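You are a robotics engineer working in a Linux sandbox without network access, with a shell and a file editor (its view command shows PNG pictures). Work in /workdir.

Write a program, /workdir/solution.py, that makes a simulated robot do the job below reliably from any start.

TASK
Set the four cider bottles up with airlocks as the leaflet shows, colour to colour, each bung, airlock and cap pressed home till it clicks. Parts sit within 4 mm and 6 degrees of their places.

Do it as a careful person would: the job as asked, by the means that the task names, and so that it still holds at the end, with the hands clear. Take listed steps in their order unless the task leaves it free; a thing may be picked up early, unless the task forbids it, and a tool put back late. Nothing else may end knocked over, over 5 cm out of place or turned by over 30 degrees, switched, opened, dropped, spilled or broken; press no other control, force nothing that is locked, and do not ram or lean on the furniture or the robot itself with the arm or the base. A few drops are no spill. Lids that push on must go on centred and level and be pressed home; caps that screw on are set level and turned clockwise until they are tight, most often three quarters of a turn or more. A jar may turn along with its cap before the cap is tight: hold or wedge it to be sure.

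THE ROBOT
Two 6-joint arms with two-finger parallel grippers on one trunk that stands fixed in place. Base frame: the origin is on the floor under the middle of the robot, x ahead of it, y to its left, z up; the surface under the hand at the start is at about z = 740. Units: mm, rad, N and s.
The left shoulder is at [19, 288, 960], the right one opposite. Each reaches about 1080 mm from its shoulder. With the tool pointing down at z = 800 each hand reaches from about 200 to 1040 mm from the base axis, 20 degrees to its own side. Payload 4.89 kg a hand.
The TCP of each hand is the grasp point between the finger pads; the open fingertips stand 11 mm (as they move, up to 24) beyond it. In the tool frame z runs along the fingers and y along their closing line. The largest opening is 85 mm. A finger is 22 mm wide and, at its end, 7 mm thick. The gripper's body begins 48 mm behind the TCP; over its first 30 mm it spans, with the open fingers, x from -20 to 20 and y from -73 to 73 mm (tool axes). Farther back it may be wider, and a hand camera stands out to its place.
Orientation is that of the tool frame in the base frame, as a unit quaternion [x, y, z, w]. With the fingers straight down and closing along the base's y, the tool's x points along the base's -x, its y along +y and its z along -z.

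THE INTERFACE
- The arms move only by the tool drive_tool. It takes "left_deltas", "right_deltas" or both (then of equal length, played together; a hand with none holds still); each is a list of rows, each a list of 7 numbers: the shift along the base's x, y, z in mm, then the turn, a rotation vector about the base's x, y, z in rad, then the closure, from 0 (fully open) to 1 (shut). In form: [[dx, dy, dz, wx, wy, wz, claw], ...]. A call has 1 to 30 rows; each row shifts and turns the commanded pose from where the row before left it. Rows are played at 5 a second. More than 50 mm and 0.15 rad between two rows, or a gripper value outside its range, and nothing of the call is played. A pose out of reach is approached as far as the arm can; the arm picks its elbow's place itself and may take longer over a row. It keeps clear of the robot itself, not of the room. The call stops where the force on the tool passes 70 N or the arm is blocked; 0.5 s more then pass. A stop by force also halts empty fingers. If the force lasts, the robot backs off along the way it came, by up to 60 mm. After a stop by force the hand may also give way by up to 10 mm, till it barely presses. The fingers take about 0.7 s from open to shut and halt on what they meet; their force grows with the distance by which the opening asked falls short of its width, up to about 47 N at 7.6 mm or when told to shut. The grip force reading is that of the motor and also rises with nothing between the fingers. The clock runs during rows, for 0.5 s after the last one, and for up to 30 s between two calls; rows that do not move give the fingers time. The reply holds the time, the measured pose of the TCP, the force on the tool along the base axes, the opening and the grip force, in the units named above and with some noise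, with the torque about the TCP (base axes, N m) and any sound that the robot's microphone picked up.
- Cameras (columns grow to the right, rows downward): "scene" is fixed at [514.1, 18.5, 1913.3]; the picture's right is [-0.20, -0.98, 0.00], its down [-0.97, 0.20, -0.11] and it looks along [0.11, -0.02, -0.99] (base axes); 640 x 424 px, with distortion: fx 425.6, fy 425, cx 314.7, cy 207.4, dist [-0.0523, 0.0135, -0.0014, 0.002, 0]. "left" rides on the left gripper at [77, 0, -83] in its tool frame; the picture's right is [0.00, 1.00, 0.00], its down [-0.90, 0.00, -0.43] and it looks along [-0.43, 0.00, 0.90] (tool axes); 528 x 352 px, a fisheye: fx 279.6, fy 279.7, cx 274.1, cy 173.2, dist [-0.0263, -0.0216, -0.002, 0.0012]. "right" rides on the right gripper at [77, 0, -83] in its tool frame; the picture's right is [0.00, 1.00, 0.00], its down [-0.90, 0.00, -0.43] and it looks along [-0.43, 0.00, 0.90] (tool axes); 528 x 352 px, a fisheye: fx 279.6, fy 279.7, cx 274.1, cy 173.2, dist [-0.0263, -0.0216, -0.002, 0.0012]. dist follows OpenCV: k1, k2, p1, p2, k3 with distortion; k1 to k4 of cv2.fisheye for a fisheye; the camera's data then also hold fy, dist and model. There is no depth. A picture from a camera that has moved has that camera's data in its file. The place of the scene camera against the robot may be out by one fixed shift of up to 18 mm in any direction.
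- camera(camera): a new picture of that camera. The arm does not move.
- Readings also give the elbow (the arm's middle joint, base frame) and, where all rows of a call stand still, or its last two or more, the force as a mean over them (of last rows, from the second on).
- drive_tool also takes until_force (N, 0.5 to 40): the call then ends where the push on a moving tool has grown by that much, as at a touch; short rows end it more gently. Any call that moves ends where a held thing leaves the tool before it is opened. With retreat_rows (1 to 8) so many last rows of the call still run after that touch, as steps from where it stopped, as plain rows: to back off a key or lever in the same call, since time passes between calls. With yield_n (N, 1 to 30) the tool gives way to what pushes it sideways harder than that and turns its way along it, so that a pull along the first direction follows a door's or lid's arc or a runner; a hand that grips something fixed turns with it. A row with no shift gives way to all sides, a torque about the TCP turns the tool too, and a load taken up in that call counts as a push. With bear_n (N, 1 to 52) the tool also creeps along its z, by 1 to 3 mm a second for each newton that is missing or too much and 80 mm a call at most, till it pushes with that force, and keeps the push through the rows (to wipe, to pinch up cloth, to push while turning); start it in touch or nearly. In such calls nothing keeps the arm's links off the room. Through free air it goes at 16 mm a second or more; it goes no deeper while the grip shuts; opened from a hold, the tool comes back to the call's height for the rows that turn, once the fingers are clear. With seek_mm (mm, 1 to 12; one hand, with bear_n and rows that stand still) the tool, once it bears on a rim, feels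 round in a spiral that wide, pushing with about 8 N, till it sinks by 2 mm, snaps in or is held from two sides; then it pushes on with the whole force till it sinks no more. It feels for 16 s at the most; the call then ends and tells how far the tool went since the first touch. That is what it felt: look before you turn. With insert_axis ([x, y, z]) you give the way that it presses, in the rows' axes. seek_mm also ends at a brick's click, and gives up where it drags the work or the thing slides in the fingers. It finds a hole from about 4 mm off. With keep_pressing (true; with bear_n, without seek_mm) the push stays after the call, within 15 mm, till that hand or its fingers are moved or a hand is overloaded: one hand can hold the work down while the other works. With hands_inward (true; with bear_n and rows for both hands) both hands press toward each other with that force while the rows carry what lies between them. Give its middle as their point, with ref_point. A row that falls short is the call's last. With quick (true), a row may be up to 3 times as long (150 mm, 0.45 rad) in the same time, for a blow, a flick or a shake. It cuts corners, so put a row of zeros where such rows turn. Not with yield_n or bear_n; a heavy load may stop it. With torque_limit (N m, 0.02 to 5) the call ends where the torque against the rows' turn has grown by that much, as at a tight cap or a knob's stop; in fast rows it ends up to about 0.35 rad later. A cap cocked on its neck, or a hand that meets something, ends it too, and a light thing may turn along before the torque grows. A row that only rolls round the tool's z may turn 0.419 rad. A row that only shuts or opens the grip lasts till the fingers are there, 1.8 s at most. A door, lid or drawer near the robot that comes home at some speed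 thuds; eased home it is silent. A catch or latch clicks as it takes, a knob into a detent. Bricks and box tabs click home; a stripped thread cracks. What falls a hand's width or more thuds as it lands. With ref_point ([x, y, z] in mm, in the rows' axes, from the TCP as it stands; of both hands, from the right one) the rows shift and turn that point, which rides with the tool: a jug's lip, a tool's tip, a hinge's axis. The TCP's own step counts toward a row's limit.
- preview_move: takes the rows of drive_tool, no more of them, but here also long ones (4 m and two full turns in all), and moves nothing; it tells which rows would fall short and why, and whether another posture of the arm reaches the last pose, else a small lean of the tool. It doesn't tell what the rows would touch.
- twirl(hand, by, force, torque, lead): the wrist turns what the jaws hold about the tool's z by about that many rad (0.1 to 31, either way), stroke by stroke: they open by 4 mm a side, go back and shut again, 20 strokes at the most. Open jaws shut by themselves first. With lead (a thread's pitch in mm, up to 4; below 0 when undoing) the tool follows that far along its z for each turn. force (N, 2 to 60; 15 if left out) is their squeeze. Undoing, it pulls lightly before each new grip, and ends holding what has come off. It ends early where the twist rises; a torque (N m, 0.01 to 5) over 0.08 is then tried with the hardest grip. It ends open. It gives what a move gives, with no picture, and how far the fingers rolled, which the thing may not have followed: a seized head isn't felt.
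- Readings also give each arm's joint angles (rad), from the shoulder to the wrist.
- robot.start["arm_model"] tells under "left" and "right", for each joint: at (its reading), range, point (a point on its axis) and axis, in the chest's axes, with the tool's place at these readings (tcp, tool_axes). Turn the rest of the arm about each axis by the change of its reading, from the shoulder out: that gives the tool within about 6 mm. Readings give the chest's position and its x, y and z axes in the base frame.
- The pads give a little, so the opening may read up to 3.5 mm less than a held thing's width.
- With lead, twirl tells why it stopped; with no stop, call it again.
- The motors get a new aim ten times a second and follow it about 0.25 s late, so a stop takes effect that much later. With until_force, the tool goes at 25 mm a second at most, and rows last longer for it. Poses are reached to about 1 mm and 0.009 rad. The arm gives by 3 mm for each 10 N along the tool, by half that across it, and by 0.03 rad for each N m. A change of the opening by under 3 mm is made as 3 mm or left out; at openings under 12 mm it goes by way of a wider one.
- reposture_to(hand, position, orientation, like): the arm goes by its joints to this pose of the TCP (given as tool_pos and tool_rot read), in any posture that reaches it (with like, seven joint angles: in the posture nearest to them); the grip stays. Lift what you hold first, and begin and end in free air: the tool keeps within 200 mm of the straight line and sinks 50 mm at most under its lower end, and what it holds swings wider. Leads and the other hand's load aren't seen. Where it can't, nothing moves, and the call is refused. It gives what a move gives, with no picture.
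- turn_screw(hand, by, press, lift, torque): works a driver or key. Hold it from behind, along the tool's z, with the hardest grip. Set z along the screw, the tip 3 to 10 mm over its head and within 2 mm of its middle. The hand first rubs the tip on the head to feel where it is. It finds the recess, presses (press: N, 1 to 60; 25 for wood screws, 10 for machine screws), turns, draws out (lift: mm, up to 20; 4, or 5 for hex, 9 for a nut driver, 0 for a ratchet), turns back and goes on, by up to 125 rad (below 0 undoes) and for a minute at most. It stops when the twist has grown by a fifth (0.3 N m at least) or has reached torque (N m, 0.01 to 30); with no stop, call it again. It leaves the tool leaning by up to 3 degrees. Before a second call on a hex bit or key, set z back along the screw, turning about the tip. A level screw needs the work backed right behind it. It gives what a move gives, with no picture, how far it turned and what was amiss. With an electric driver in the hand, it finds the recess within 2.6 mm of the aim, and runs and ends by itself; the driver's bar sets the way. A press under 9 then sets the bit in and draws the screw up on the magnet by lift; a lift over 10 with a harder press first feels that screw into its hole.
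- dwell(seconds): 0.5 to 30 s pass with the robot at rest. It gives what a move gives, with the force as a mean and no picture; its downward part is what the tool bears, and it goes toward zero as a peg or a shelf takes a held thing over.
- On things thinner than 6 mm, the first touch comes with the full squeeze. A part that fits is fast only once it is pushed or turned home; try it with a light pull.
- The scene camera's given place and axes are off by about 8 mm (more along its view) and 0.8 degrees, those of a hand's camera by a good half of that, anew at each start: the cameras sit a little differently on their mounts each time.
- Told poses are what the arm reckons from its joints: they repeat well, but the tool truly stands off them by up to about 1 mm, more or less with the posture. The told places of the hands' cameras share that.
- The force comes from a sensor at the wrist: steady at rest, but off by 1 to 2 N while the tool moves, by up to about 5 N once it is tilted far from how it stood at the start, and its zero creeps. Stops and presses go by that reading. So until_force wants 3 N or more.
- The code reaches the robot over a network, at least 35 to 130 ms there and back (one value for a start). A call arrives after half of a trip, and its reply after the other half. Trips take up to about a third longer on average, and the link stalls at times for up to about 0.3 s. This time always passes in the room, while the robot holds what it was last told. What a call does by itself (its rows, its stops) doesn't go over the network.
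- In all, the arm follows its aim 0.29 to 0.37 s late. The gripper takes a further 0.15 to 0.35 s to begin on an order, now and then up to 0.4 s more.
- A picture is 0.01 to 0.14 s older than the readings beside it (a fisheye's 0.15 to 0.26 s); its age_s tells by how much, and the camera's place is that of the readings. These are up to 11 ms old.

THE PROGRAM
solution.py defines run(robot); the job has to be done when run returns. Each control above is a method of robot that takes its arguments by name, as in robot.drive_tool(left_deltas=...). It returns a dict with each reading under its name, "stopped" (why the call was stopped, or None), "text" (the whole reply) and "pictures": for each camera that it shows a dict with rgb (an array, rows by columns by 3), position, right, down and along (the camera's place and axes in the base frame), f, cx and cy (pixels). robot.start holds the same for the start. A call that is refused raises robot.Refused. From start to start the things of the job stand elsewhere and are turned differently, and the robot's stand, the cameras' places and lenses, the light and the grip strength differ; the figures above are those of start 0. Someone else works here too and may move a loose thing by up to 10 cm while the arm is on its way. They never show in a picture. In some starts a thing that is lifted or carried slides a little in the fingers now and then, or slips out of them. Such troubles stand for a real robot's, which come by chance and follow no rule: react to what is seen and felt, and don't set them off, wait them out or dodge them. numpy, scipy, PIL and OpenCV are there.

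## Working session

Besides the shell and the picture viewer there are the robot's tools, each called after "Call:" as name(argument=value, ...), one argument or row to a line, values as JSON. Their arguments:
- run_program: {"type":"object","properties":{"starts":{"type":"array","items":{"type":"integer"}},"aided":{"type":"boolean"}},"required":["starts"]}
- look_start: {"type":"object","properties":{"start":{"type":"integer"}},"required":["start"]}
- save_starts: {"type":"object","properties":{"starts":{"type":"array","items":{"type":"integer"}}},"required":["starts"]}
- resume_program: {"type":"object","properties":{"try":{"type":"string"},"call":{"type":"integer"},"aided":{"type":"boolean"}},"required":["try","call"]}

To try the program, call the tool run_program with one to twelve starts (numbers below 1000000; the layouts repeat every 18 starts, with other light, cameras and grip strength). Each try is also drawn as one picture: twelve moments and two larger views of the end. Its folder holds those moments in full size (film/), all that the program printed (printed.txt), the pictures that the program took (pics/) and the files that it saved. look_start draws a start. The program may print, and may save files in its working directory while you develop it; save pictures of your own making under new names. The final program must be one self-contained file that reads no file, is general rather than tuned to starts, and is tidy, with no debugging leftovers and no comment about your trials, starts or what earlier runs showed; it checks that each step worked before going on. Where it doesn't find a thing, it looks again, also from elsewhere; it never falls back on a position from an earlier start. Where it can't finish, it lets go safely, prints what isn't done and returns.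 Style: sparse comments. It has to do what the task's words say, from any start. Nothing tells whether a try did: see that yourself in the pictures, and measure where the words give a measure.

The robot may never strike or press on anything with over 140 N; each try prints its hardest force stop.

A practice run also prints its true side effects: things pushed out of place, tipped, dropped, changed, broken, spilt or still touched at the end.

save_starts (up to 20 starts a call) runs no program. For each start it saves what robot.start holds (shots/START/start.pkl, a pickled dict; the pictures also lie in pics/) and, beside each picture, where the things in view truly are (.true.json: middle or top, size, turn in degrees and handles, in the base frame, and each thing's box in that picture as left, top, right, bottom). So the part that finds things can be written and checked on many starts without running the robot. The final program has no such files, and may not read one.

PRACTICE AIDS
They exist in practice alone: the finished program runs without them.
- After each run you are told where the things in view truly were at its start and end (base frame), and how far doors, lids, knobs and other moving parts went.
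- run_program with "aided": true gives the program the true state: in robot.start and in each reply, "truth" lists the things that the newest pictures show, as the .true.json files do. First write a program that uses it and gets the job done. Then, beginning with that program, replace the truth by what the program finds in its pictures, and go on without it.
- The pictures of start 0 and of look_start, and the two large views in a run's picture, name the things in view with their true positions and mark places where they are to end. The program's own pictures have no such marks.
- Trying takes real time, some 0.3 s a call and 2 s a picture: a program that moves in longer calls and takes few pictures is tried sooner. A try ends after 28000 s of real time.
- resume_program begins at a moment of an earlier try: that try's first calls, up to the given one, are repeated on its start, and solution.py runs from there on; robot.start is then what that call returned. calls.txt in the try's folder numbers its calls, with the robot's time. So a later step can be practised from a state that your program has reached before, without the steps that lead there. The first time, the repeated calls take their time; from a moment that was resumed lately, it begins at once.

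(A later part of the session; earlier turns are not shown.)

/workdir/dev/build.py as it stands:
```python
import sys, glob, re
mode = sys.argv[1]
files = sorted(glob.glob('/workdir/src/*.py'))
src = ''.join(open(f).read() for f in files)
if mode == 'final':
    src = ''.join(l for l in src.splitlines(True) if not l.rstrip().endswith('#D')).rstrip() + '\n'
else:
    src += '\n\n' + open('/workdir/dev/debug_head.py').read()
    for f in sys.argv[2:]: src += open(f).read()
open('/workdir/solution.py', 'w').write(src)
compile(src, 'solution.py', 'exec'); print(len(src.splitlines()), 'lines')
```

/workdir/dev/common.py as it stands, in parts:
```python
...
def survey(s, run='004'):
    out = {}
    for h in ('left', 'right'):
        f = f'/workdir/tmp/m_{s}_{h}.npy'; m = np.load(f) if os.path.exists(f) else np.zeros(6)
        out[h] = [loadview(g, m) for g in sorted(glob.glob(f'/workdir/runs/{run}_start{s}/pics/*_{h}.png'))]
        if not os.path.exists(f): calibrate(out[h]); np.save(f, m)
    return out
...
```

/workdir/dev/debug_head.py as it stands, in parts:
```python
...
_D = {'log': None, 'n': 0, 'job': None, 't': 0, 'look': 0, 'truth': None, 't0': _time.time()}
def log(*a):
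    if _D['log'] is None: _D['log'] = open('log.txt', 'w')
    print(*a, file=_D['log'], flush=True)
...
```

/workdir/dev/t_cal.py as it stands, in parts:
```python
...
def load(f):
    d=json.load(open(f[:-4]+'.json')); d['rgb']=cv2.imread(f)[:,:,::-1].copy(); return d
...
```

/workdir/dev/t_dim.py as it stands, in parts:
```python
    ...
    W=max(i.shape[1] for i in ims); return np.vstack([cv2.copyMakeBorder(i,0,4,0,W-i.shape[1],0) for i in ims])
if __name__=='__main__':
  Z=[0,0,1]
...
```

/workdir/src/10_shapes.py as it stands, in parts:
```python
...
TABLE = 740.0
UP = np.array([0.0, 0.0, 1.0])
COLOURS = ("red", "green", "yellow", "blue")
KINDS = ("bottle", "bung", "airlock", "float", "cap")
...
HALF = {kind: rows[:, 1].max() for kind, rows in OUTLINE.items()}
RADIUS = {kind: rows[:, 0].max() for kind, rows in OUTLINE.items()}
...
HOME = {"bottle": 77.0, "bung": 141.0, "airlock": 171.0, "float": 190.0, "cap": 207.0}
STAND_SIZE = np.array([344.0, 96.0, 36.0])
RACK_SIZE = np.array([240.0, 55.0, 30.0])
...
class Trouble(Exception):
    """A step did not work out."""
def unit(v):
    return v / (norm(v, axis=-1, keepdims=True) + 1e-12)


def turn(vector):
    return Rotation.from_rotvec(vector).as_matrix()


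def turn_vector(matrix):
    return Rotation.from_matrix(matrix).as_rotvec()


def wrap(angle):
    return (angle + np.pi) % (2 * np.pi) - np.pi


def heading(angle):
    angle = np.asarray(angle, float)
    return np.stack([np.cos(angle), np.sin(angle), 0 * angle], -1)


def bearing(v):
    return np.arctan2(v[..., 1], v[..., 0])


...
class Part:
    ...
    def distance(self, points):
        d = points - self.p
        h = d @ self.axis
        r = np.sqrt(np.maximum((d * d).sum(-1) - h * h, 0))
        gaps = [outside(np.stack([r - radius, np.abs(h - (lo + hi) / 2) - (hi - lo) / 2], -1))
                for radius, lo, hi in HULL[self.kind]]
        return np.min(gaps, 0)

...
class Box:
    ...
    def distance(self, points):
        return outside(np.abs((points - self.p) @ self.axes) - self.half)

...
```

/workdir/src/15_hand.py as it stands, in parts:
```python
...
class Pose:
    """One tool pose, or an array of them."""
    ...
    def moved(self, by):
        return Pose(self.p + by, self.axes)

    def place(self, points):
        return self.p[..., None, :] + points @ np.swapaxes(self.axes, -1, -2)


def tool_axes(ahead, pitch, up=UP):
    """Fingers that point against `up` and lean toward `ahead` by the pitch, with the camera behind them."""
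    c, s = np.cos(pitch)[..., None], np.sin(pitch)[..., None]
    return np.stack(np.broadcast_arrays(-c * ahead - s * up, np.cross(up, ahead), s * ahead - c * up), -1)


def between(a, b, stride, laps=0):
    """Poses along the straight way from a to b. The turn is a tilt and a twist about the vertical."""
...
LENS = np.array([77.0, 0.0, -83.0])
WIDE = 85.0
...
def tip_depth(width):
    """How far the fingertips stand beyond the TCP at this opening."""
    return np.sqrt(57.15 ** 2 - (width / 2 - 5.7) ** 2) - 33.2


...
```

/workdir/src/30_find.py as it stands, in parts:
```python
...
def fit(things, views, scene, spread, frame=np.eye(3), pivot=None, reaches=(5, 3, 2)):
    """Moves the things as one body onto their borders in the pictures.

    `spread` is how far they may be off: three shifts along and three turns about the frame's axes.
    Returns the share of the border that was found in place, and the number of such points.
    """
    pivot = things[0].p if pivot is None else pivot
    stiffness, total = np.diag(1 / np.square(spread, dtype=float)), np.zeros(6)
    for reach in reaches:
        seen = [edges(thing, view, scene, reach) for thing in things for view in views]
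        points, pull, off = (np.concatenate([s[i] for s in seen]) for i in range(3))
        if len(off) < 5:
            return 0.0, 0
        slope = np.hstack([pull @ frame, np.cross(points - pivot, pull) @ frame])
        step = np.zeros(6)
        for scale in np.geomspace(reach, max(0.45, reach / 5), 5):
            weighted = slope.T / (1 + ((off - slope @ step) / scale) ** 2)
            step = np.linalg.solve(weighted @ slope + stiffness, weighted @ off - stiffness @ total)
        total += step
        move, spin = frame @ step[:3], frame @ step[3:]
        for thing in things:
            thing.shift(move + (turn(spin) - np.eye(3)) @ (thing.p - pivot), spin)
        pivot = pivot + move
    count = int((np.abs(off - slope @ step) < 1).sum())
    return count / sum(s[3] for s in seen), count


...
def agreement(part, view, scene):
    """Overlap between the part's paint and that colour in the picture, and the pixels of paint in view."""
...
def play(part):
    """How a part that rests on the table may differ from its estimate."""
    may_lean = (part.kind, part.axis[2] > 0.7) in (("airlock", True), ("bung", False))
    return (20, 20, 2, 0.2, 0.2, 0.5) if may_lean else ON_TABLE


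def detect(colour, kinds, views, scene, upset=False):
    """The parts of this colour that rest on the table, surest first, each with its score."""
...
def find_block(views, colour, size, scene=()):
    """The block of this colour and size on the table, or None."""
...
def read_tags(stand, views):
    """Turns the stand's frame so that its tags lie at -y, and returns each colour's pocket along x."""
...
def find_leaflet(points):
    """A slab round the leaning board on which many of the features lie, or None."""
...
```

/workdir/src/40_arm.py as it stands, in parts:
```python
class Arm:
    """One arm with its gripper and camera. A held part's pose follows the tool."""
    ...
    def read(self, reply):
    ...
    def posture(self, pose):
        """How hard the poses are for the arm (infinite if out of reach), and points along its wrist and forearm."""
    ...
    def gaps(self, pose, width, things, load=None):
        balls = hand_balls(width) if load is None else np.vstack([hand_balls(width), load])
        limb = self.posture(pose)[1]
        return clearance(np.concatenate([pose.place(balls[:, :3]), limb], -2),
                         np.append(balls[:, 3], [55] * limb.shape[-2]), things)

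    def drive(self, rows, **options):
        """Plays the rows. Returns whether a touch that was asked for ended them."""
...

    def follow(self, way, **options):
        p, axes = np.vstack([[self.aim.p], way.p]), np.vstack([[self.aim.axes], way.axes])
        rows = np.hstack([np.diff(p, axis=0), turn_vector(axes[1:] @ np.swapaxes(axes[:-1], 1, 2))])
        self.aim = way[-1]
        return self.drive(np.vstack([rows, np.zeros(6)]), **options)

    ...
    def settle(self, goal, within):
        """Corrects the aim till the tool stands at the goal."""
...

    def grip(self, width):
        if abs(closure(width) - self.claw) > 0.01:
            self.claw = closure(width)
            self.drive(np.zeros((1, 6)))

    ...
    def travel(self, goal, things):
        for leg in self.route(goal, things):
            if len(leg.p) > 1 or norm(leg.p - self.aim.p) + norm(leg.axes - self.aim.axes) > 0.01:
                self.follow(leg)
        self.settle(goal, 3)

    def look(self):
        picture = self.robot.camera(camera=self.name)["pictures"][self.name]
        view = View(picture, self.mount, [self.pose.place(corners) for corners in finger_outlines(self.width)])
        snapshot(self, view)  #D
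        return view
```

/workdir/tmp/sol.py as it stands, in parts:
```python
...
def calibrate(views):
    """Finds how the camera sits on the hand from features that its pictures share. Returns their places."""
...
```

```bash
cd /workdir && cat $(ls -d runs/*/ | tail -1)log.txt | sed -e 's/F \[.*w 8[0-9.]*//' | awk '/^  d/{printf "%s",$0;next}{print}' | tr -s ' '
```

```text
 .1 t2 l n6 [750.1 149.9 999.1] e [ 0.1 -0.1 -0.9] 0.002 
size 30
 d [-19.61 -22.71 0. ] .2 t3 l n3 [ 730.3 127.5 1000. ] e [-0.1 0.2 0. ] 0.000 
 d [-3.69 29.77 0. ] .3 t4 l n3 [726.8 156.8 999.9] e [ 0.1 -0.3 -0.1] 0.002 
 d [29.01 7.63 0. ] .4 t6 l n3 [ 755.6 164.9 1000. ] e [-0.1 0.2 0. ] 0.000 
 d [29.84 3.11 0. ] .5 t7 l n3 [ 785.7 167.7 1000.4] e [ 0.2 -0.1 0.4] 0.000 
 d [ 11.54 -27.69 0. ] .6 t9 l n3 [ 797. 139.9 1000.2] e [-0.1 -0.2 0.2] 0.000 
 d [ 25.56 -15.71 0. ] .7 t10 l n3 [822.8 124.6 999.4] e [ 0.1 0.2 -0.6] 0.000 
 d [-23.55 -18.58 0. ] .8 t11 l n3 [ 798.8 105.6 1000.2] e [-0.3 -0.2 0.2] 0.000 
 d [ -3.92 -29.74 0. ] .9 t12 l n3 [795.2 75.7 999.8] e [ 0. -0.4 -0.2] 0.000 
size 8
 d [-7.71 -2.15 0. ] .10 t14 l n2 [787.8 74.2 999.5] e [ 0.3 0.3 -0.5] 0.000 
 d [ 7.33 -3.2 0. ] .11 t15 l n2 [794.1 70.7 999.7] e [-0.7 -0. -0.3] 0.000 
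 d [ 3.2 -7.33 0. ] .12 t16 l n2 [ 797.1 63.1 1000.2] e [-0.9 -0.3 0.2] 0.000 
 d [8. 0.14 0. ] .13 t17 l n2 [805. 63.7 999.7] e [-1. 0.2 -0.3] 0.000 
 d [ 4.98 -6.26 0. ] .14 t18 l n2 [ 810.5 57. 1000.1] e [-0.5 -0.3 0.1] 0.000 
 d [7.82 1.67 0. ] .15 t19 l n2 [818.4 58.7 999.7] e [-0.4 -0.3 -0.3] 0.000 
 d [-1.04 -7.93 0. ] .16 t20 l n2 [817.9 51.2 999.8] e [ 0.1 0.2 -0.2] 0.000 
 d [3.61 7.14 0. ] .17 t22 l n2 [821.1 57.5 999.9] e [-0.3 -0.7 -0.1] 0.000 
size 3
 d [ 1.95 -2.28 0. ] .18 t23 l n2 [823. 55.7 999.9] e [-0.3 -0.2 -0.1] 0.000 
 d [-2.9 -0.77 0. ] .19 t24 l n2 [820.9 55. 999.9] e [ 0.5 -0.1 -0.1] 0.000 
 d [-0.92 2.86 0. ] .20 t25 l n2 [ 819.3 57.9 1000.1] e [-0.2 -0.1 0.1] 0.000 
 d [-2.65 1.4 0. ] .21 t26 l n2 [ 816.7 59.7 1000. ] e [-0.2 0.3 0. ] 0.000 
 d [2.95 0.53 0. ] .22 t27 l n2 [ 819.8 59.9 1000.2] e [-0. -0. 0.2] 0.000 
 d [2.13 2.11 0. ] .23 t28 l n2 [ 821.6 61.7 1000.2] e [-0.3 -0.3 0.2] 0.000 
 d [-1.44 -2.63 0. ] .24 t29 l n2 [ 820.8 59.2 1000.1] e [ 0.3 -0.2 0.1] 0.000 
 d [-1.81 -2.39 0. ] .25 t30 l n2 [ 819.1 56.5 1000.2] e [ 0.4 -0.5 0.2] 0.000 
size 1
 d [-0.75 -0.66 0. ] .26 t32 l n2 [818. 55.9 999.9] e [ 0.1 -0.4 -0.1] 0.000 
 d [-0.74 0.67 0. ] .27 t33 l n2 [817.1 57.1 999.8] e [-0.1 0.1 -0.2] 0.000 
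 d [ 1. -0.02 0. ] .28 t34 l n2 [ 818.2 56.8 1000.2] e [ 0. -0.2 0.2] 0.000 
 d [ 0.99 -0.12 0. ] .29 t35 l n2 [ 819.4 56.7 1000. ] e [ 0.2 -0.2 0. ] 0.000 
 d [-0.4 -0.92 0. ] .30 t36 l n2 [ 818.8 55.5 1000.3] e [ 0. -0.4 0.3] 0.000 
 d [-0.59 -0.81 0. ] .31 t37 l n2 [ 818.7 54.5 1000. ] e [ 0.5 -0.6 0. ] 0.000 
 d [-0.38 -0.93 0. ] .32 t38 l n2 [817.2 53.8 999.9] e [-0.6 -0.4 -0.1] 0.000 
 d [-0.77 0.64 0. ] .33 t39 l n2 [ 817.7 54.8 1000.1] e [ 0.6 -0. 0.1] 0.000 
size 0.4
 d [0.26 0.3 0. ] .34 t40 l n2 [ 817.7 54.8 1000.1] e [ 0.4 -0.3 0.1] 0.000 
 d [-0.07 -0.39 0. ] .35 t42 l n2 [ 817.7 54.8 1000.1] e [0.4 0. 0.1] 0.000 
 d [-0.4 -0.06 0. ] .36 t43 l n2 [816.5 54.9 999.8] e [-0.4 0.2 -0.2] 0.000 
 d [-0.15 0.37 0. ] .37 t44 l n2 [816.6 55. 999.9] e [-0.1 -0.1 -0.1] 0.000 
 d [-0.4 0.04 0. ] .38 t45 l n2 [816.6 55. 999.9] e [ 0.3 -0.1 -0.1] 0.000 
 d [ 0.31 -0.26 0. ] .39 t46 l n2 [816.6 55. 999.9] e [-0. 0.2 -0.1] 0.000 
 d [ 0.37 -0.16 0. ] .40 t47 l n2 [816.6 55. 999.9] e [-0.4 0.3 -0.1] 0.000 
 d [-0.25 0.31 0. ] .41 t48 l n2 [816.6 54.9 999.9] e [-0.1 -0.1 -0.1] 0.000 
vertical
 .42 t50 l n6 [816.8 55. 992.1] e [0.1 0. 0.1] 0.000 {'until_force': 5} 
 .43 t51 l n2 [816.6 54.8 999.9] e [-0.1 -0.2 -0.1] 0.000 
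 .44 t53 l n6 [817. 54.7 992.3] e [ 0.3 -0.3 0.3] 0.000 {'until_force': 5} 
 .45 t54 l n2 [ 816.5 54.7 1000. ] e [-0.2 -0.3 0. ] 0.000 
 .46 t56 l n6 [816.9 54.3 991.6] e [ 0.2 -0.7 -0.4] 0.000 {'until_force': 5} 
 .47 t57 l n2 [ 816.6 54.7 1000. ] e [-0.1 -0.3 0. ] 0.000 
 .48 t59 l n6 [816.9 54.5 991.7] e [ 0.2 -0.5 -0.3] 0.000 {'until_force': 5} 
 .49 t60 l n2 [816.9 54.5 999.8] e [ 0.2 -0.5 -0.2] 0.000 
still
 .50 t61 l n2 [817. 54.5 999.7] e [ 0.3 -0.5 -0.3] 0.000 
 .51 t62 l n2 [817. 54.5 999.7] e [ 0.3 -0.5 -0.3] 0.000 
 .52 t64 l n2 [817. 54.5 999.7] e [ 0.3 -0.5 -0.3] 0.000 
reach
0.171888275504399
 .53 t68 l n20 [ 879.9 419.7 1039.7] e [-0.1 -0.3 -0.3] 0.002 
0.5494974068795513
 .54 t70 l n3 [ 899.2 419.7 1039.6] e [-0.8 -0.3 -0.4] 0.000 
inf
 .55 t71 l n2 [ 914.6 419.1 1039.2] e [-0.4 -0.9 -0.8] 0.000 
inf
 .56 t72 l n2 [ 922.6 419.4 1040.4] e [-7.4 -0.6 0.4] 0.006 
inf
 .57 t73 l n3 [ 923.9 419.1 1039.2] e [-36.1 -0.9 -0.8] 0.008 
0.019426825076811247
 .58 t75 l n10 [ 763.9 419.7 1038.5] e [-36.1 -0.3 -1.5] 0.008 
0.019426825076811247
 .59 t76 l n2 [ 764. 419.6 1038.4] e [-36. -0.4 -1.6] 0.008 
```

```bash
cd /workdir && python - <<'E'
s=open('src/40_arm.py').read()
a=s.index("    def follow(self, way"); b=s.index("    def grip(self")
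s=s[:a]+'''    def follow(self, way, leeway=3, **options):
        p, axes = np.vstack([[self.aim.p], way.p]), np.vstack([[self.aim.axes], way.axes])
        rows = np.hstack([np.diff(p, axis=0), turn_vector(axes[1:] @ np.swapaxes(axes[:-1], 1, 2))])
        self.aim = way[-1]
        touched = self.drive(np.vstack([rows, np.zeros(6)]), **options)
        if norm(self.pose.p - self.aim.p) > leeway or norm(self.pose.axes - self.aim.axes) > leeway / 60:
            self.aim = self.pose
            raise Trouble(f"the {self.name} arm fell short")
        return touched

    def slide(self, goal, stride=20, leeway=3):
        self.follow(between(self.aim, goal, stride), leeway)

    def touch(self, goal, force=5, stride=4):
        return self.follow(between(self.aim, goal, stride), 3 + force, until_force=force)

'''+s[b:]
s=s.replace("        self.settle(goal, 3)\n","")
open('src/40_arm.py','w').write(s)
s=open('src/15_hand.py').read()
s=s.replace('''    def place(self''','''    def backed(self, by):
        return self.moved(-by * self.axes[..., 2])

    def place(self''')
open('src/15_hand.py','w').write(s)
s=open('src/30_find.py').read()
s=s.replace('''    Returns the share of the border that was found in place, and the number of such points.''','''    Returns the share of the border that was found in place, and how many of its points were due.''')
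s=s.replace('''        if len(off) < 5:
            return 0.0, 0
''','''        due = sum(s[3] for s in seen)
        if len(off) < 8:
            return 0.0, due
''').replace('''    count = int((np.abs(off - slope @ step) < 1).sum())
    return count / sum(s[3] for s in seen), count''','''    return (np.abs(off - slope @ step) < 1).sum() / due, due''')
open('src/30_find.py','w').write(s)
E
cat > src/50_plan.py <<'E'
# Ways to hold each part: the heights on it that the pads stay over (from above) or under (from below),
# how far they stay back from its axis, its width there, and a cost.
HOLDS = {
    "bottle": [(43, 65, 0, 33, 0)],
    "bung": [(2.5, 11.8, 0, 35, 0)],
    "airlock": [(0, 30, 0, 34, 0), (14, 44, 0, 34, 0.3), (-12, 16, 0, 34, 0.3), (0, 30, 6, 34, 1.5), (-45, -19, 0, 9.4, 2)],
    "float": [(10, -10, 0, 21, 0), (0, 0, 6.5, 21, 2)],
    "cap": [(-4.8, 4.8, 0, 41, 0)],
}
LEAN_COST = {"bottle": 1, "bung": 2, "airlock": 0.7, "float": 3, "cap": 3}
SPINS = np.radians(np.arange(0, 360, 10))
PAD = 11.0
RELAY_COST = 6.0


@dataclass(frozen=True)
class Grip:
    pitch: float
    height: float
    setback: float
    width: float
    cost: float

    def pose(self, part, spin):
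        """The tool's pose when it holds the part from this side."""
        front = part.label if part.label is not None else heading(0) if abs(part.axis[2]) > 0.7 else -UP
        side = unit(np.cross(part.axis, front))
        ahead = heading(spin) @ np.array([np.cross(side, part.axis), side, part.axis])
        pads = part.p + self.height * part.axis - self.setback * np.sign(self.pitch) * ahead
        return Pose(pads, tool_axes(ahead, self.pitch, part.axis)).backed(tip_depth(self.width) - PAD)


def grips_for(kind):
    grips = []
    for (floor, ceiling, setback, width, cost), pitch in product(HOLDS[kind], np.radians(np.arange(-180, 180, 15))):
        down = np.cos(pitch)
        corner = PAD * (abs(down) + abs(np.sin(pitch)))
        height = floor + corner if down > -0.01 else ceiling - corner
        if HALF[kind] * abs(down) - height * down <= 27:
            grips.append(Grip(pitch, height, setback, width, cost))
    return grips


GRIPS = {kind: grips_for(kind) for kind in KINDS}


@dataclass
class Transfer:
    """Taking a part with one grip and setting it down as `target` shows it."""
    cost: float
    arm: Arm
    grip: Grip
    take_spin: float
    leave_spin: float
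    target: Part


def approach(pose):
    """The poses that the hand passes on its way to and from this one."""
    stops = [pose, pose.backed(25), pose.backed(55), pose.moved(30 * UP), pose.moved(30 * UP).backed(45)]
    return Pose(np.array([s.p for s in stops]), np.array([s.axes for s in stops]))


def effort(part, arms, things):
    """The cost of holding the part where it is, by arm, grip and spin."""
    grips = GRIPS[part.kind]
    poses = [grip.pose(part, SPINS) for grip in grips]
    poses = approach(Pose(np.array([s.p for s in poses]), np.array([s.axes for s in poses])))
    widths = np.array([grip.width for grip in grips])[:, None]
    costs = []
    for arm in arms:
        cost = arm.posture(poses)[0].max(0)
        for width in np.unique(widths):
            chosen = np.isfinite(cost) & (widths == width)
            if chosen.any():
                gap, headroom = (g.min(0) for g in arm.gaps(poses[:, chosen], width + 8, things))
                cost[chosen] += np.where((gap > 1.5) & (headroom > 1.5), 4 * np.exp(-np.abs(gap) / 6), np.inf)
        costs.append(cost)
    return np.array(costs)


def transfer(part, taking, target, leaving, arms):
    grips = GRIPS[part.kind]
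    cost = taking[..., None] + leaving[..., None, :] + np.array(
        [g.cost + LEAN_COST[part.kind] * 2 * np.sin(g.pitch) ** 2 * (1 if target.home else 0.2) for g in grips])[:, None, None]
    if part.kind == "bottle":
        off = np.abs(wrap(SPINS[:, None] - SPINS))
        cost = cost + (3 * (off > 0.01) if target.home else 0) + 0.5 * off
    best = np.unravel_index(cost.argmin(), cost.shape)
    return Transfer(cost[best], arms[best[0]], grips[best[1]], SPINS[best[2]], SPINS[best[3]], target)


def free_spots(area, things, arms):
    """A few open places on the table that both arms reach well."""
    x, y = np.meshgrid(np.arange(480, 900, 20.0), np.arange(-400, 401, 20.0))
    spots = np.array([(a, b, TABLE + 10) for a, b in zip(x.flat, y.flat) if cv2.pointPolygonTest(area, (a, b), True) > 0])
    room = np.min([thing.distance(spots) for thing in things], 0)
    worth = 5 * np.minimum(room, 70) - np.max([norm(spots - arm.base, axis=1) for arm in arms], 0).clip(800)
    chosen = []
    for i in np.argsort(-worth):
        if room[i] > 42 and len(chosen) < 4 and all(norm(spots[i] - other) > 80 for other in chosen):
            chosen.append(spots[i])
    return [spot - 10 * UP for spot in chosen]


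def stopovers(part, spots):
    """Ways in which the part could wait at these spots for a new grip."""
    poses = []
    if part.kind != "airlock":
        poses += [(spot + HALF[part.kind] * UP, UP) for spot in spots]
    if part.kind == "airlock" or part.axis[2] < 0.7:
        poses += [(spot + RADIUS[part.kind] * UP, a) for spot in spots for a in heading(np.arange(6) * np.pi / 3)]
    return [replace(part, p=p, axis=axis, home=False) for p, axis in poses]


def plan(part, goal, arms, things, stack, area):
    """The next transfer on the part's way to its goal on top of the stack."""
    taking = effort(part, arms, things)
    seating = effort(goal, arms, [t for t in things if t not in stack])
    options = [transfer(part, taking, goal, seating, arms)]
    if options[0].cost > RELAY_COST + 2 + taking.min() + seating.min() and np.isfinite(taking.min()):
        for stop in stopovers(part, free_spots(area, things, arms)):
            waiting = effort(stop, arms, things)
            options.append(transfer(part, taking, stop, waiting, arms))
            options[-1].cost += RELAY_COST + min(transfer(stop, waiting, goal, seating, arms).cost, 40)
    best = min(options, key=lambda option: option.cost)
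    if not np.isfinite(best.cost):
        raise Trouble(f"no grip brings the {part} to its place")
    return best


E
cat > dev/t_plan.py <<'E'
from common import *
class R: pass
def world(s):
    f=f'/workdir/tmp/world_{s}.pkl'
    if not os.path.exists(f):
        S=survey(s); vs=S['left']+S['right']; pts=np.vstack([calibrate(S[h]) for h in S])
        leaf=find_leaflet(pts); st=find_block(vs,'wood',STAND_SIZE); rk=find_block(vs,'brown',RACK_SIZE); tags=read_tags(st,vs)
        got=[]
        for c in COLOURS+('white',): got+=[p for p,q in detect(c,('float',) if c=='white' else ('bottle','bung','airlock','cap'),vs,[leaf,st,rk]+got)]
        pickle.dump((leaf,st,rk,tags,got),open(f,'wb'))
    return pickle.load(open(f,'rb'))
if __name__=='__main__':
  for s in map(int,sys.argv[1:]):
    leaf,st,rk,tags,parts=world(s); r=R(); r.start=pickle.load(open(f'/workdir/shots/{s}/start.pkl','rb')); arms=[Arm(r,'left'),Arm(r,'right')]
    area=cv2.convexHull(np.float32([p.p[:2] for p in parts+[st,rk]])); stacks={c:[] for c in COLOURS}; t0=time.time(); line=''
    for k in KINDS:
        line+='\n  '+k[:3]
        for c in COLOURS:
            part=[p for p in parts if p.kind==k and p.colour in (c,'white') and not p.home][0]
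            goal=replace(part,p=(st.p+tags[c]*st.axes[:,0])*[1,1,0]+(TABLE+HOME[k]+11*(k=='float'))*UP,axis=UP,label=-st.axes[:,1] if k=='bottle' else None,home=True)
            for i in range(3):
                try: t=plan(part,goal,arms,[leaf,st,rk]+[p for p in parts if p is not part],stacks[c],area)
                except Trouble as e: line+=' FAIL%s'%part.p.round(); t=Transfer(0,0,0,0,0,goal)
                else: line+=' %s%+.0f(%.1f)%s'%(t.arm.name[0],np.degrees(t.grip.pitch),t.cost,'~' if k=='bottle' and t.take_spin!=t.leave_spin else '')
                part.p,part.axis,part.home=t.target.p,t.target.axis,t.target.home
                if part.home: break
            line+=' |'; stacks[c].append(part)
    print(s,'%.0fs'%(time.time()-t0),line)
E
cd dev; (python t_plan.py 0 1 3 9 > ../tmp/o1.txt &  python t_plan.py 5 12 14 16 > ../tmp/o2.txt; wait); cat ../tmp/o1.txt ../tmp/o2.txt
```

```text
0 20s 
  bot l+0(0.3) | l+0(0.2) | l+15(0.4) | r+0(0.1) |
  bun l+0(0.0) | l+0(0.1) | r+0(0.3) | r+0(0.2) |
  air r+45(1.5) | r+45(1.7) | r-45(1.9) | r+45(1.6) |
  flo r+15(1.2) | r+15(1.3) | r+15(0.5) | r+0(0.4) |
  cap l+0(0.2) | r+15(0.5) | r+0(0.5) | r+0(0.1) |
1 50s 
  bot l+45(5.7)~ | l-45(7.0)~ | l+15(1.1) | l+0(0.3) |
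  bun l+45(2.8) | l+30(1.4) | l+15(0.4) | l+0(0.1) |
  air r-45(1.5) | r+45(1.4) | r+120(8.8) l+45(1.5) | r-60(2.8) |
  flo r+15(0.5) | r+15(0.5) | r+15(0.5) | l+15(0.5) |
  cap r+15(0.5) | r+15(0.5) | r+15(0.6) | r+15(0.7) |
3 24s 
  bot l+0(0.2) | l+0(0.3) | l+0(0.4) | r+0(0.3) |
  bun l+0(0.1) | l+0(0.0) | l+0(0.0) | l+0(0.2) |
  air r-45(1.6) | r+15(0.3) | r+60(2.6) | r+60(4.2) |
  flo l+0(1.0) | l+0(0.0) | r+0(0.0) | r+0(0.1) |
  cap l+0(0.1) | l+0(0.0) | r+0(0.0) | r+0(0.0) |
9 20s 
  bot l+15(0.3) | l+0(0.2) | l+15(0.4) | l+15(0.5) |
  bun l+0(0.1) | l+0(0.1) | l+0(0.1) | l+15(0.4) |
  air l-45(2.2) | r+30(1.1) | r+45(1.9) | r+15(0.4) |
  flo l+0(0.0) | l+15(2.7) | l+0(0.2) | l+15(0.5) |
  cap l+0(0.1) | r+15(1.2) | r+15(0.5) | r+0(0.4) |
5 54s 
  bot l+15(0.2) | l+15(0.3) | r+30(1.4) | l+30(1.1) |
  bun l+15(0.4) | r+15(0.4) | r+15(0.4) | r+0(0.1) |
  air r-120(8.2) r+30(1.1) | r+60(4.0) | r+45(1.7) | r+45(1.8) |
  flo l+15(0.5) | r+15(0.6) | r+15(0.5) | r+15(0.5) |
  cap l+15(0.5) | r+15(0.7) | r+15(0.5) | r+0(0.4) |
12 59s 
  bot l+0(0.3) | l+0(0.1) | l+0(0.2) | l+15(0.5) |
  bun l+0(0.0) | l+0(0.0) | l+0(0.1) | l+15(0.4) |
  air r+60(1.9) | r+90(7.9) r+30(1.1) | r+60(5.8) | FAIL[964.  32. 757.] |
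  flo l+0(0.0) | l+0(0.1) | l+0(0.4) | l+15(1.7) |
  cap FAIL[890.   8. 746.] | r+15(1.3) | r+15(0.5) | r+15(0.5) |
14 62s 
  bot l+0(0.1) | l+0(0.1) | l+0(0.3) | l+0(0.3) |
  bun l+0(0.0) | l+0(0.0) | l+0(0.0) | l+0(0.0) |
  air r+60(2.3) | r-90(9.8) l+30(1.2) | r+45(1.6) | r+30(1.2) |
  flo l+0(0.0) | l+0(0.4) | l+0(0.0) | l+0(0.1) |
  cap l+0(0.0) | l+0(0.2) | l+0(0.1) | l+0(0.1) |
16 23s 
  bot l+0(0.3) | l+0(0.1) | l+15(0.5) | l+0(0.1) |
  bun l+0(0.0) | l+0(0.0) | l+0(0.1) | l+0(0.0) |
  air r+45(1.4) | r+45(1.8) | r+30(1.3) | r+30(1.7) |
  flo l+0(0.8) | l+0(0.5) | l+0(0.0) | r+0(0.0) |
  cap l-15(1.6) | r+15(0.5) | r+0(0.2) | r+0(1.4) |
```

```bash
cd /workdir && python - <<'E'
s=open('src/50_plan.py').read()
a=s.index("def plan(part")
s=s[:a]+'''def cheapest(part, options):
    best = min(options, key=lambda option: option.cost, default=None)
    if not best or not np.isfinite(best.cost):
        raise Trouble(f"no grip brings the {part} to its place")
    return best


def relays(part, taking, goal, seating, arms, things, area):
    """Transfers to a stopover, each with the cost of the whole way to the goal."""
    options = []
    for stop in stopovers(part, free_spots(area, things, arms)) if np.isfinite(taking).any() else []:
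        waiting = effort(stop, arms, things)
        options.append(transfer(part, taking, stop, waiting, arms))
        options[-1].cost += RELAY_COST + min(transfer(stop, waiting, goal, seating, arms).cost, 40)
    return options


def vantages(point, side, distance):
    """Tool poses from which the camera sees the point, and how far each is from the wished slant view."""
    swing, slope = np.radians(list(product((0, 35, -35, 75, -75, 130, -130, 180), (45, 58, 72)))).T
    rays = -np.cos(slope)[:, None] * heading(bearing(side) + swing) - np.sin(slope)[:, None] * UP
    axes = tool_axes(heading(SPINS[::2, None]), np.radians([-30, -15, 0, 15, 30, 45])).reshape(-1, 3, 3)
    seen = np.einsum("ri,aij->raj", rays, axes)
    awry = ((seen[..., 0] + 0.24) / 0.27) ** 2 + (seen[..., 1] / 0.5) ** 2
    ray, tool = np.nonzero((awry < 1) & (seen[..., 2] > 0))
    poses = Pose(point - distance * rays[ray] - axes[tool] @ LENS, axes[tool])
    return poses, awry[ray, tool] + 2 * np.abs(swing[ray]) + 3 * slope[ray]


'''
open('src/50_plan.py','w').write(s)
E
cat > src/60_job.py <<'E'
# Where the left hand surveys from: x, y, height over the table, heading and pitch. The right hand mirrors it.
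SURVEY = [(560, 450, 280, 0, 0), (850, 420, 280, 0, 0), (850, 130, 280, 0, 0), (560, 130, 280, 0, 0),
          (740, 160, 220, 110, 15), (700, 180, 220, 55, 0), (720, 200, 210, 30, -20), (620, 260, 210, -30, 22),
          (700, 240, 220, -90, 0), (760, 220, 220, -150, -15)]
ENTRY = {"bottle": 24.0, "bung": 14.0, "airlock": 22.0, "float": 38.0, "cap": 10.0}
FLOAT_FALL = 11.5
ATTEMPTS = 7


class Job:
    def __init__(self, robot):
        self.arms = [Arm(robot, "left"), Arm(robot, "right")]
        self.arm = self.arms[0]
        self.parts = [Part(kind, "white" if kind == "float" else colour) for kind in KINDS for colour in COLOURS]
        self.stacks = {colour: [] for colour in COLOURS}
        self.stand = self.rack = self.leaflet = self.pockets = self.area = None
        self.views = []
        _D['job'] = self  #D

    def scene(self, *without):
        known = [self.stand, self.rack, self.leaflet] + [part for part in self.parts if part.p is not None]
        return [thing for thing in known if thing and thing not in without]

    def travel(self, arm, pose):
        if arm is not self.arm:
            self.travel(self.arm, self.arm.rest)
            self.arm = arm
        idle = [Box(other.pose.p + 180 * UP, np.eye(3), np.array([120, 80, 200])) for other in self.arms if other is not arm]
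        arm.travel(pose, self.scene(arm.held) + idle)

    # Looking

    def survey(self):
        features = []
        for arm in self.arms:
            arm.slide(arm.rest, 45)
        for arm in self.arms:
            views = []
            for x, y, z, yaw, pitch in SURVEY:
                axes = tool_axes(heading(np.radians(yaw * arm.side)), np.radians(pitch))
                self.travel(arm, Pose(np.array([x, y * arm.side, TABLE + z]), axes))
                views.append(arm.look())
            features.append(calibrate(views))
            self.views += views
        self.leaflet = find_leaflet(np.vstack(features))
        self.rack = find_block(self.views, "brown", RACK_SIZE)
        self.stand = find_block(self.views, "wood", STAND_SIZE)
        self.pockets = self.stand and read_tags(self.stand, self.views)
        if not self.pockets:
            raise Trouble("the stand was not found")
        self.discover(self.views, False)
        self.area = cv2.convexHull(np.float32([thing.p[:2] for thing in self.scene(self.leaflet)]))

    def discover(self, views, upset):
        """Looks through the pictures for the parts whose places are not known."""
        for colour in COLOURS + ("white",):
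            lost = [part for part in self.parts if part.colour == colour and part.p is None]
            for found, quality in detect(colour, {part.kind for part in lost}, views, self.scene(), upset) if lost else []:
                part = next((part for part in lost if part.kind == found.kind and part.p is None), None)
                log('found', found, found.p, found.axis, '%.2f' % quality, bool(part))  #D
                if part and quality > 0.5:
                    part.p, part.axis, part.label = found.p, found.axis, found.label

    def view_of(self, point, side, distance=240):
        poses, cost = vantages(point, side, distance)
        costs = np.array([cost + arm.posture(poses)[0] + 2 * (arm is not self.arm)
                          + np.where(np.min(arm.gaps(poses, WIDE, self.scene()), 0) > 25, 0, np.inf) for arm in self.arms])
        which, best = np.unravel_index(costs.argmin(), costs.shape)
        if not np.isfinite(costs[which, best]):
            raise Trouble("there is no place to look from")
        self.travel(self.arms[which], poses[best])
        self.arm.grip(WIDE)
        return self.arm.look()

    def search(self, part, near):
        """Looks for a lost part, first where it was last and then all over the table."""
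        log('search', part, near)  #D
        part.p = None
        spots = [np.array([x, y, TABLE]) for x in (580, 880) for y in (-500, -250, 0, 250, 520)]
        spots = [near * [1, 1, 0] + TABLE * UP] + sorted(spots, key=lambda spot: norm(spot - near))
        for spot in spots:
            self.views = [self.view_of(spot, heading(angle), 330) for angle in (2.2, -2.2)]
            self.discover(self.views, True)
            if part.p is not None:
                return
        raise Trouble(f"the {part} was not found")

    def sight(self, part, views):
        """Refines a resting part's place. Returns whether the newest picture shows it there."""
        trial = replace(part)
        scene = self.scene(part)
        fit([trial], views, scene, play(part), reaches=(7, 4, 2))
        share, due = fit([replace(trial)], views[-1:], scene, play(part), reaches=(2,))
        overlap, area = agreement(trial, views[-1], scene)
        log('sight', part, trial.p, 'moved', trial.p - part.p, trial.axis, 'share %.2f/%d overlap %.2f/%d' % (share, due, overlap, area))  #D
        if due < 15:
            return True
        if share < 0.4 or (area and overlap < 0.25):
            return False
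        part.p, part.axis = trial.p, trial.axis
        return True

    # Handling

    def opening(self, pose, width, *without):
        """The opening that leaves the most room both to the part and to its neighbours."""
        def room(margin):
            return min(margin, self.arm.gaps(approach(pose)[:3], width + 2 * margin, self.scene(*without))[0].min())

        return width + 2 * max((4, 6, 9, 13), key=room)

    def take(self, part, move):
        arm, views = move.arm, []
        pose = move.grip.pose(part, move.take_spin)
        self.travel(arm, pose.moved(30 * UP).backed(45))
        arm.grip(self.opening(pose, move.grip.width, part))
        for back in (55, 0):
            if back:
                arm.slide(pose.backed(back))
            elif arm.touch(pose.backed(30), 6) or arm.touch(pose, 6):
                raise Trouble(f"the hand met something at the {part}")
            views.append(arm.look())
            if not self.sight(part, views):
                raise Trouble(f"the {part} is no longer there")
            pose = move.grip.pose(part, move.take_spin)
        if norm(pose.p - arm.pose.p) > 1:
            arm.touch(pose, 6)
        arm.grip(0)
        if not 0.6 * move.grip.width < arm.width < move.grip.width + 3:
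            raise Trouble(f"the grip missed the {part}")
        closing = arm.pose.axes[:, 1]
        part.p = part.p - (part.p - arm.pose.p) @ closing * closing
        part.axis = unit(part.axis - part.axis @ closing * closing)
        arm.held, part.home = part, False
        arm.slide(arm.aim.moved(30 * UP), 10)

    def let_go(self, *without):
        arm = self.arm
        part, arm.held = arm.held, None
        arm.slide(arm.pose, leeway=10)
        arm.grip(self.opening(arm.pose, max(arm.width, HOLDS[part.kind][0][3]), part, *without))
        arm.slide(arm.aim.backed(55), 12)

    def check_hold(self, views):
        """Measures how the part sits in the fingers."""
        arm, part = self.arm, self.arm.held
        trial = replace(part)
        pads = arm.pose.backed(PAD - tip_depth(arm.width)).p
        share, due = fit([trial], views, self.scene(part), (1, 1, 0.3, 0.005, 0.02, 0.005), arm.pose.axes, pads, (9, 5, 3, 2))
        log('hold', part, 'moved(tool)', (trial.p - part.p) @ arm.pose.axes, 'axis', part.axis, trial.axis, 'share %.2f/%d' % (share, due), 'w', arm.width)  #D
        if share > 0.5:
            part.p, part.axis = trial.p, trial.axis

    def bringing(self, place, axis=UP):
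        """The tool pose that brings the held part to this place."""
        arm = self.arm
        change = turn(np.cross(arm.held.axis, axis))
        return Pose(place + change @ (arm.pose.p - arm.held.p), change @ arm.pose.axes)

    def set_down(self, part, move):
        arm, stop = move.arm, move.target
        self.travel(arm, move.grip.pose(stop, move.leave_spin).moved(25 * UP))
        self.check_hold([arm.look()])
        arm.slide(self.bringing(stop.p + 20 * UP, stop.axis))
        if not arm.touch(arm.aim.moved(-30 * UP), 4, 2):
            raise Trouble(f"the {part} did not meet the table")
        part.p[2], part.axis = stop.p[2], stop.axis
        self.let_go()

    def goal(self, part, colour):
        stack = self.stacks[colour]
        below = stack[-1].p if stack else self.stand.p + self.pockets[colour] * self.stand.axes[:, 0]
        if stack:
            below = below + HALF[stack[-1].kind] * stack[-1].axis
        height = TABLE + HOME[part.kind] + (FLOAT_FALL if part.kind == "float" else 0)
        label = -self.stand.axes[:, 1] if part.kind == "bottle" else None
        return replace(part, p=np.append(below[:2], height), axis=UP, label=label, home=True)

    def check_seat(self, colour, views):
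        stack = self.stacks[colour]
        seat = stack[-1] if stack else self.stand
        trial = replace(seat)
        share, due = fit([trial], views, self.scene(seat), (2, 2, 0.01, 1e-4, 1e-4, 0.005), reaches=(6, 3, 2))
        log('seat', seat if stack else 'stand', trial.p, 'moved', trial.p - seat.p, 'share %.2f/%d' % (share, due))  #D
        if share > 0.4:
            vars(seat).update(vars(trial))

    def press(self, zero):
        """Pushes straight down, harder and harder, till the part clicks."""
        arm = self.arm
        along = arm.pose.axes[:, 2]
        give = 0.15 * np.eye(3) + 0.15 * np.outer(along, along) + 0.2 * np.outer(UP, UP)
        for push in (12, 22, 31, 39, 46, 52, 54):
            if arm.clicked:
                break
            arm.slide(arm.aim.moved(give @ (arm.force - zero - push * UP)), 3, 60)
        return arm.clicked

    def seat(self, part, colour, move):
        arm, entry = move.arm, ENTRY[part.kind] - (FLOAT_FALL if part.kind == "float" else 0)
        self.travel(arm, move.grip.pose(move.target, move.leave_spin).moved(30 * UP).backed(45))
        view = arm.look()
        self.check_hold([view])
        self.check_seat(colour, [view])
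        arm.clicked = False
        for offset in [0 * UP] + list(1.2 * heading(np.arange(6) * np.pi / 3)):
            arm.slide(self.bringing(self.goal(part, colour).p + (entry + 5) * UP), 12)
            view = arm.look()
            self.check_hold([view])
            self.check_seat(colour, [view])
            place = self.goal(part, colour).p + offset
            zero = arm.force
            arm.slide(self.bringing(place + (entry + 2) * UP))
            touched = arm.touch(arm.aim.moved(-(entry + (2 if part.kind == "float" else 8)) * UP), 4, 2)
            log('TOUCH', part, touched, 'offset', offset, 'rel', part.p - place + offset)  #D
            if part.p[2] - place[2] > 4:
                continue
            if part.kind in ("bottle", "float") or self.press(zero):
                log('SEATED', part, 'rel', part.p - place + offset)  #D
                self.let_go(*self.stacks[colour])
                part.p, part.axis = np.append(place[:2], TABLE + HOME[part.kind]), UP
                return
        raise Trouble(f"the {part} would not go home")

    def plan(self, part, colour):
        goal, things = self.goal(part, colour), self.scene(part)
        taking = effort(part, self.arms, things)
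        seating = effort(goal, self.arms, self.scene(part, *self.stacks[colour]))
        options = [transfer(part, taking, goal, seating, self.arms)]
        if options[0].cost > RELAY_COST + 2 + taking.min() + seating.min():
            options += relays(part, taking, goal, seating, self.arms, things, self.area)
        return cheapest(part, options)

    def install(self, part, colour):
        for _ in range(ATTEMPTS):
            if part.p is None:
                self.search(part, self.stand.p)
            move = self.plan(part, colour)
            log('PLAN', part, part.p, move.arm.name, move.grip, np.degrees([move.grip.pitch, move.take_spin, move.leave_spin]), move.target.p, '%.1f' % move.cost)  #D
            self.take(part, move)
            if not move.target.home:
                self.set_down(part, move)
                continue
            self.seat(part, colour, move)
            self.sight(part, [self.arm.look()])
            part.home = True
            self.stacks[colour].append(part)
            return

    def run(self):
        self.survey()
        for kind, colour in product(KINDS, COLOURS):
            part = next(p for p in self.parts if p.kind == kind and p.colour in (colour, "white") and not p.home)
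            self.install(part, colour)
        self.travel(self.arm, self.arm.rest)


def run(robot):
    try:
        Job(robot).run()
    except Trouble as trouble:
        print(trouble)
E
python dev/build.py dev
```

```text
1270 lines
```

Call:
run_program(
  starts=[0,3],
)

```text
start 0: the program ran to its end; ended at 638 s after 384 calls; force stops 0; side effects: ca bell2 is still touched; picture: runs/009_start0/film.png
truly, at the start (base frame, mm): bottle stand middle [805.0, 0.0, 758.0], turned -90.0 degrees; red label bottle middle [692.0, 251.0, 805.0], turned 142.0 degrees; white float middle [601.0, -17.0, 758.0], turned -101.0 degrees; green label bottle middle [707.0, 529.0, 805.0], turned -41.0 degrees; white float middle [567.0, 308.0, 758.0], turned 171.0 degrees; yellow label bottle middle [902.0, 245.0, 805.0], turned 31.0 degrees; white float middle [923.0, -78.0, 758.0], turned 22.0 degrees; blue label bottle middle [658.0, 51.0, 805.0], turned -92.0 degrees; white float middle [762.0, -342.0, 758.0], turned -23.0 degrees; red bung middle [757.0, 350.0, 753.0], turned -112.0 degrees; red airlock middle [706.0, -230.0, 757.0], turned 72.0 degrees; red dust cap middle [709.0, -31.0, 746.0], turned 98.0 degrees; green bung middle [669.0, 395.0, 753.0], turned 150.0 degrees; green airlock middle [612.0, -150.0, 757.0], turned 88.0 degrees; green dust cap middle [596.0, -388.0, 746.0], turned -29.0 degrees; yellow bung middle [709.0, 150.0, 753.0], turned 16.0 degrees
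truly, at the end (base frame, mm): bottle stand middle [806.0, 0.0, 758.0], turned -90.0 degrees; red label bottle middle [806.0, 125.0, 817.0], turned -85.0 degrees; white float middle [806.0, 40.0, 930.0], turned -93.0 degrees; green label bottle middle [806.0, 43.0, 817.0], turned -88.0 degrees; white float middle [567.0, 308.0, 758.0], turned 171.0 degrees; yellow label bottle middle [806.0, -42.0, 817.0], turned -85.0 degrees; white float middle [890.0, -91.0, 949.0], turned 22.0 degrees; blue label bottle middle [806.0, -126.0, 817.0], turned -89.0 degrees; white float middle [806.0, 125.0, 930.0], turned 6.0 degrees; red bung middle [806.0, 125.0, 881.0], turned -130.0 degrees; red airlock middle [806.0, 125.0, 911.0], turned -150.0 degrees; red dust cap middle [709.0, -31.0, 746.0], turned 98.0 degrees; green bung middle [806.0, 43.0, 881.0], turned 124.0 degrees; green airlock middle [806.0, 43.0, 911.0], turned -160.0 degrees; green dust cap middle [596.0, -388.0, 746.0], turned -29.0 degrees; yellow bung middle [806.0, -42.0, 881.0], turned 36.0 degrees
the right arm fell short

start 3: the program ran to its end; ended at 448 s after 267 calls; force stops 0; side effects: ca bottle yellow is still touched; ca bung yellow is still touched; picture: runs/009_start3/film.png
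truly, at the start (base frame, mm): bottle stand middle [705.0, 0.0, 758.0], turned -90.0 degrees; red label bottle middle [904.0, 345.0, 805.0], turned -137.0 degrees; white float middle [493.0, 217.0, 758.0], turned 28.0 degrees; green label bottle middle [624.0, 453.0, 805.0], turned 180.0 degrees; white float middle [462.0, 103.0, 758.0], turned 98.0 degrees; yellow label bottle middle [814.0, 101.0, 805.0], turned 104.0 degrees; white float middle [616.0, -33.0, 758.0], turned -171.0 degrees; blue label bottle middle [554.0, 58.0, 805.0], turned 134.0 degrees; white float middle [611.0, -73.0, 758.0], turned -173.0 degrees; red bung middle [514.0, 268.0, 753.0], turned -86.0 degrees; red airlock middle [564.0, -256.0, 757.0], turned 43.0 degrees; red dust cap middle [594.0, -171.0, 746.0], turned -33.0 degrees; green bung middle [550.0, 200.0, 753.0], turned 127.0 degrees; green airlock middle [655.0, -482.0, 779.0], turned -4.0 degrees; green dust cap middle [469.0, -183.0, 746.0], turned -132.0 degrees; yellow bung middle [550.0, 373.0, 753.0], turned -151.0 degrees
truly, at the end (base frame, mm): bottle stand middle [706.0, -1.0, 758.0], turned -90.0 degrees; red label bottle middle [705.0, 126.0, 817.0], turned -89.0 degrees; white float middle [493.0, 217.0, 758.0], turned 28.0 degrees; green label bottle middle [705.0, 41.0, 817.0], turned -57.0 degrees; white float middle [462.0, 103.0, 758.0], turned 98.0 degrees; yellow label bottle middle [706.0, -43.0, 817.0], turned -89.0 degrees; white float middle [616.0, -33.0, 758.0], turned -171.0 degrees; blue label bottle middle [707.0, -127.0, 817.0], turned -86.0 degrees; white float middle [611.0, -73.0, 758.0], turned -173.0 degrees; red bung middle [705.0, 126.0, 881.0], turned -136.0 degrees; red airlock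 middle [564.0, -256.0, 757.0], turned 43.0 degrees; red dust cap middle [594.0, -171.0, 746.0], turned -33.0 degrees; green bung middle [705.0, 41.0, 881.0], turned 120.0 degrees; green airlock middle [655.0, -482.0, 779.0], turned -4.0 degrees; green dust cap middle [469.0, -183.0, 746.0], turned -132.0 degrees; yellow bung middle [705.0, -42.0, 882.0], turned -176.0 degrees
the yellow bung would not go home
```

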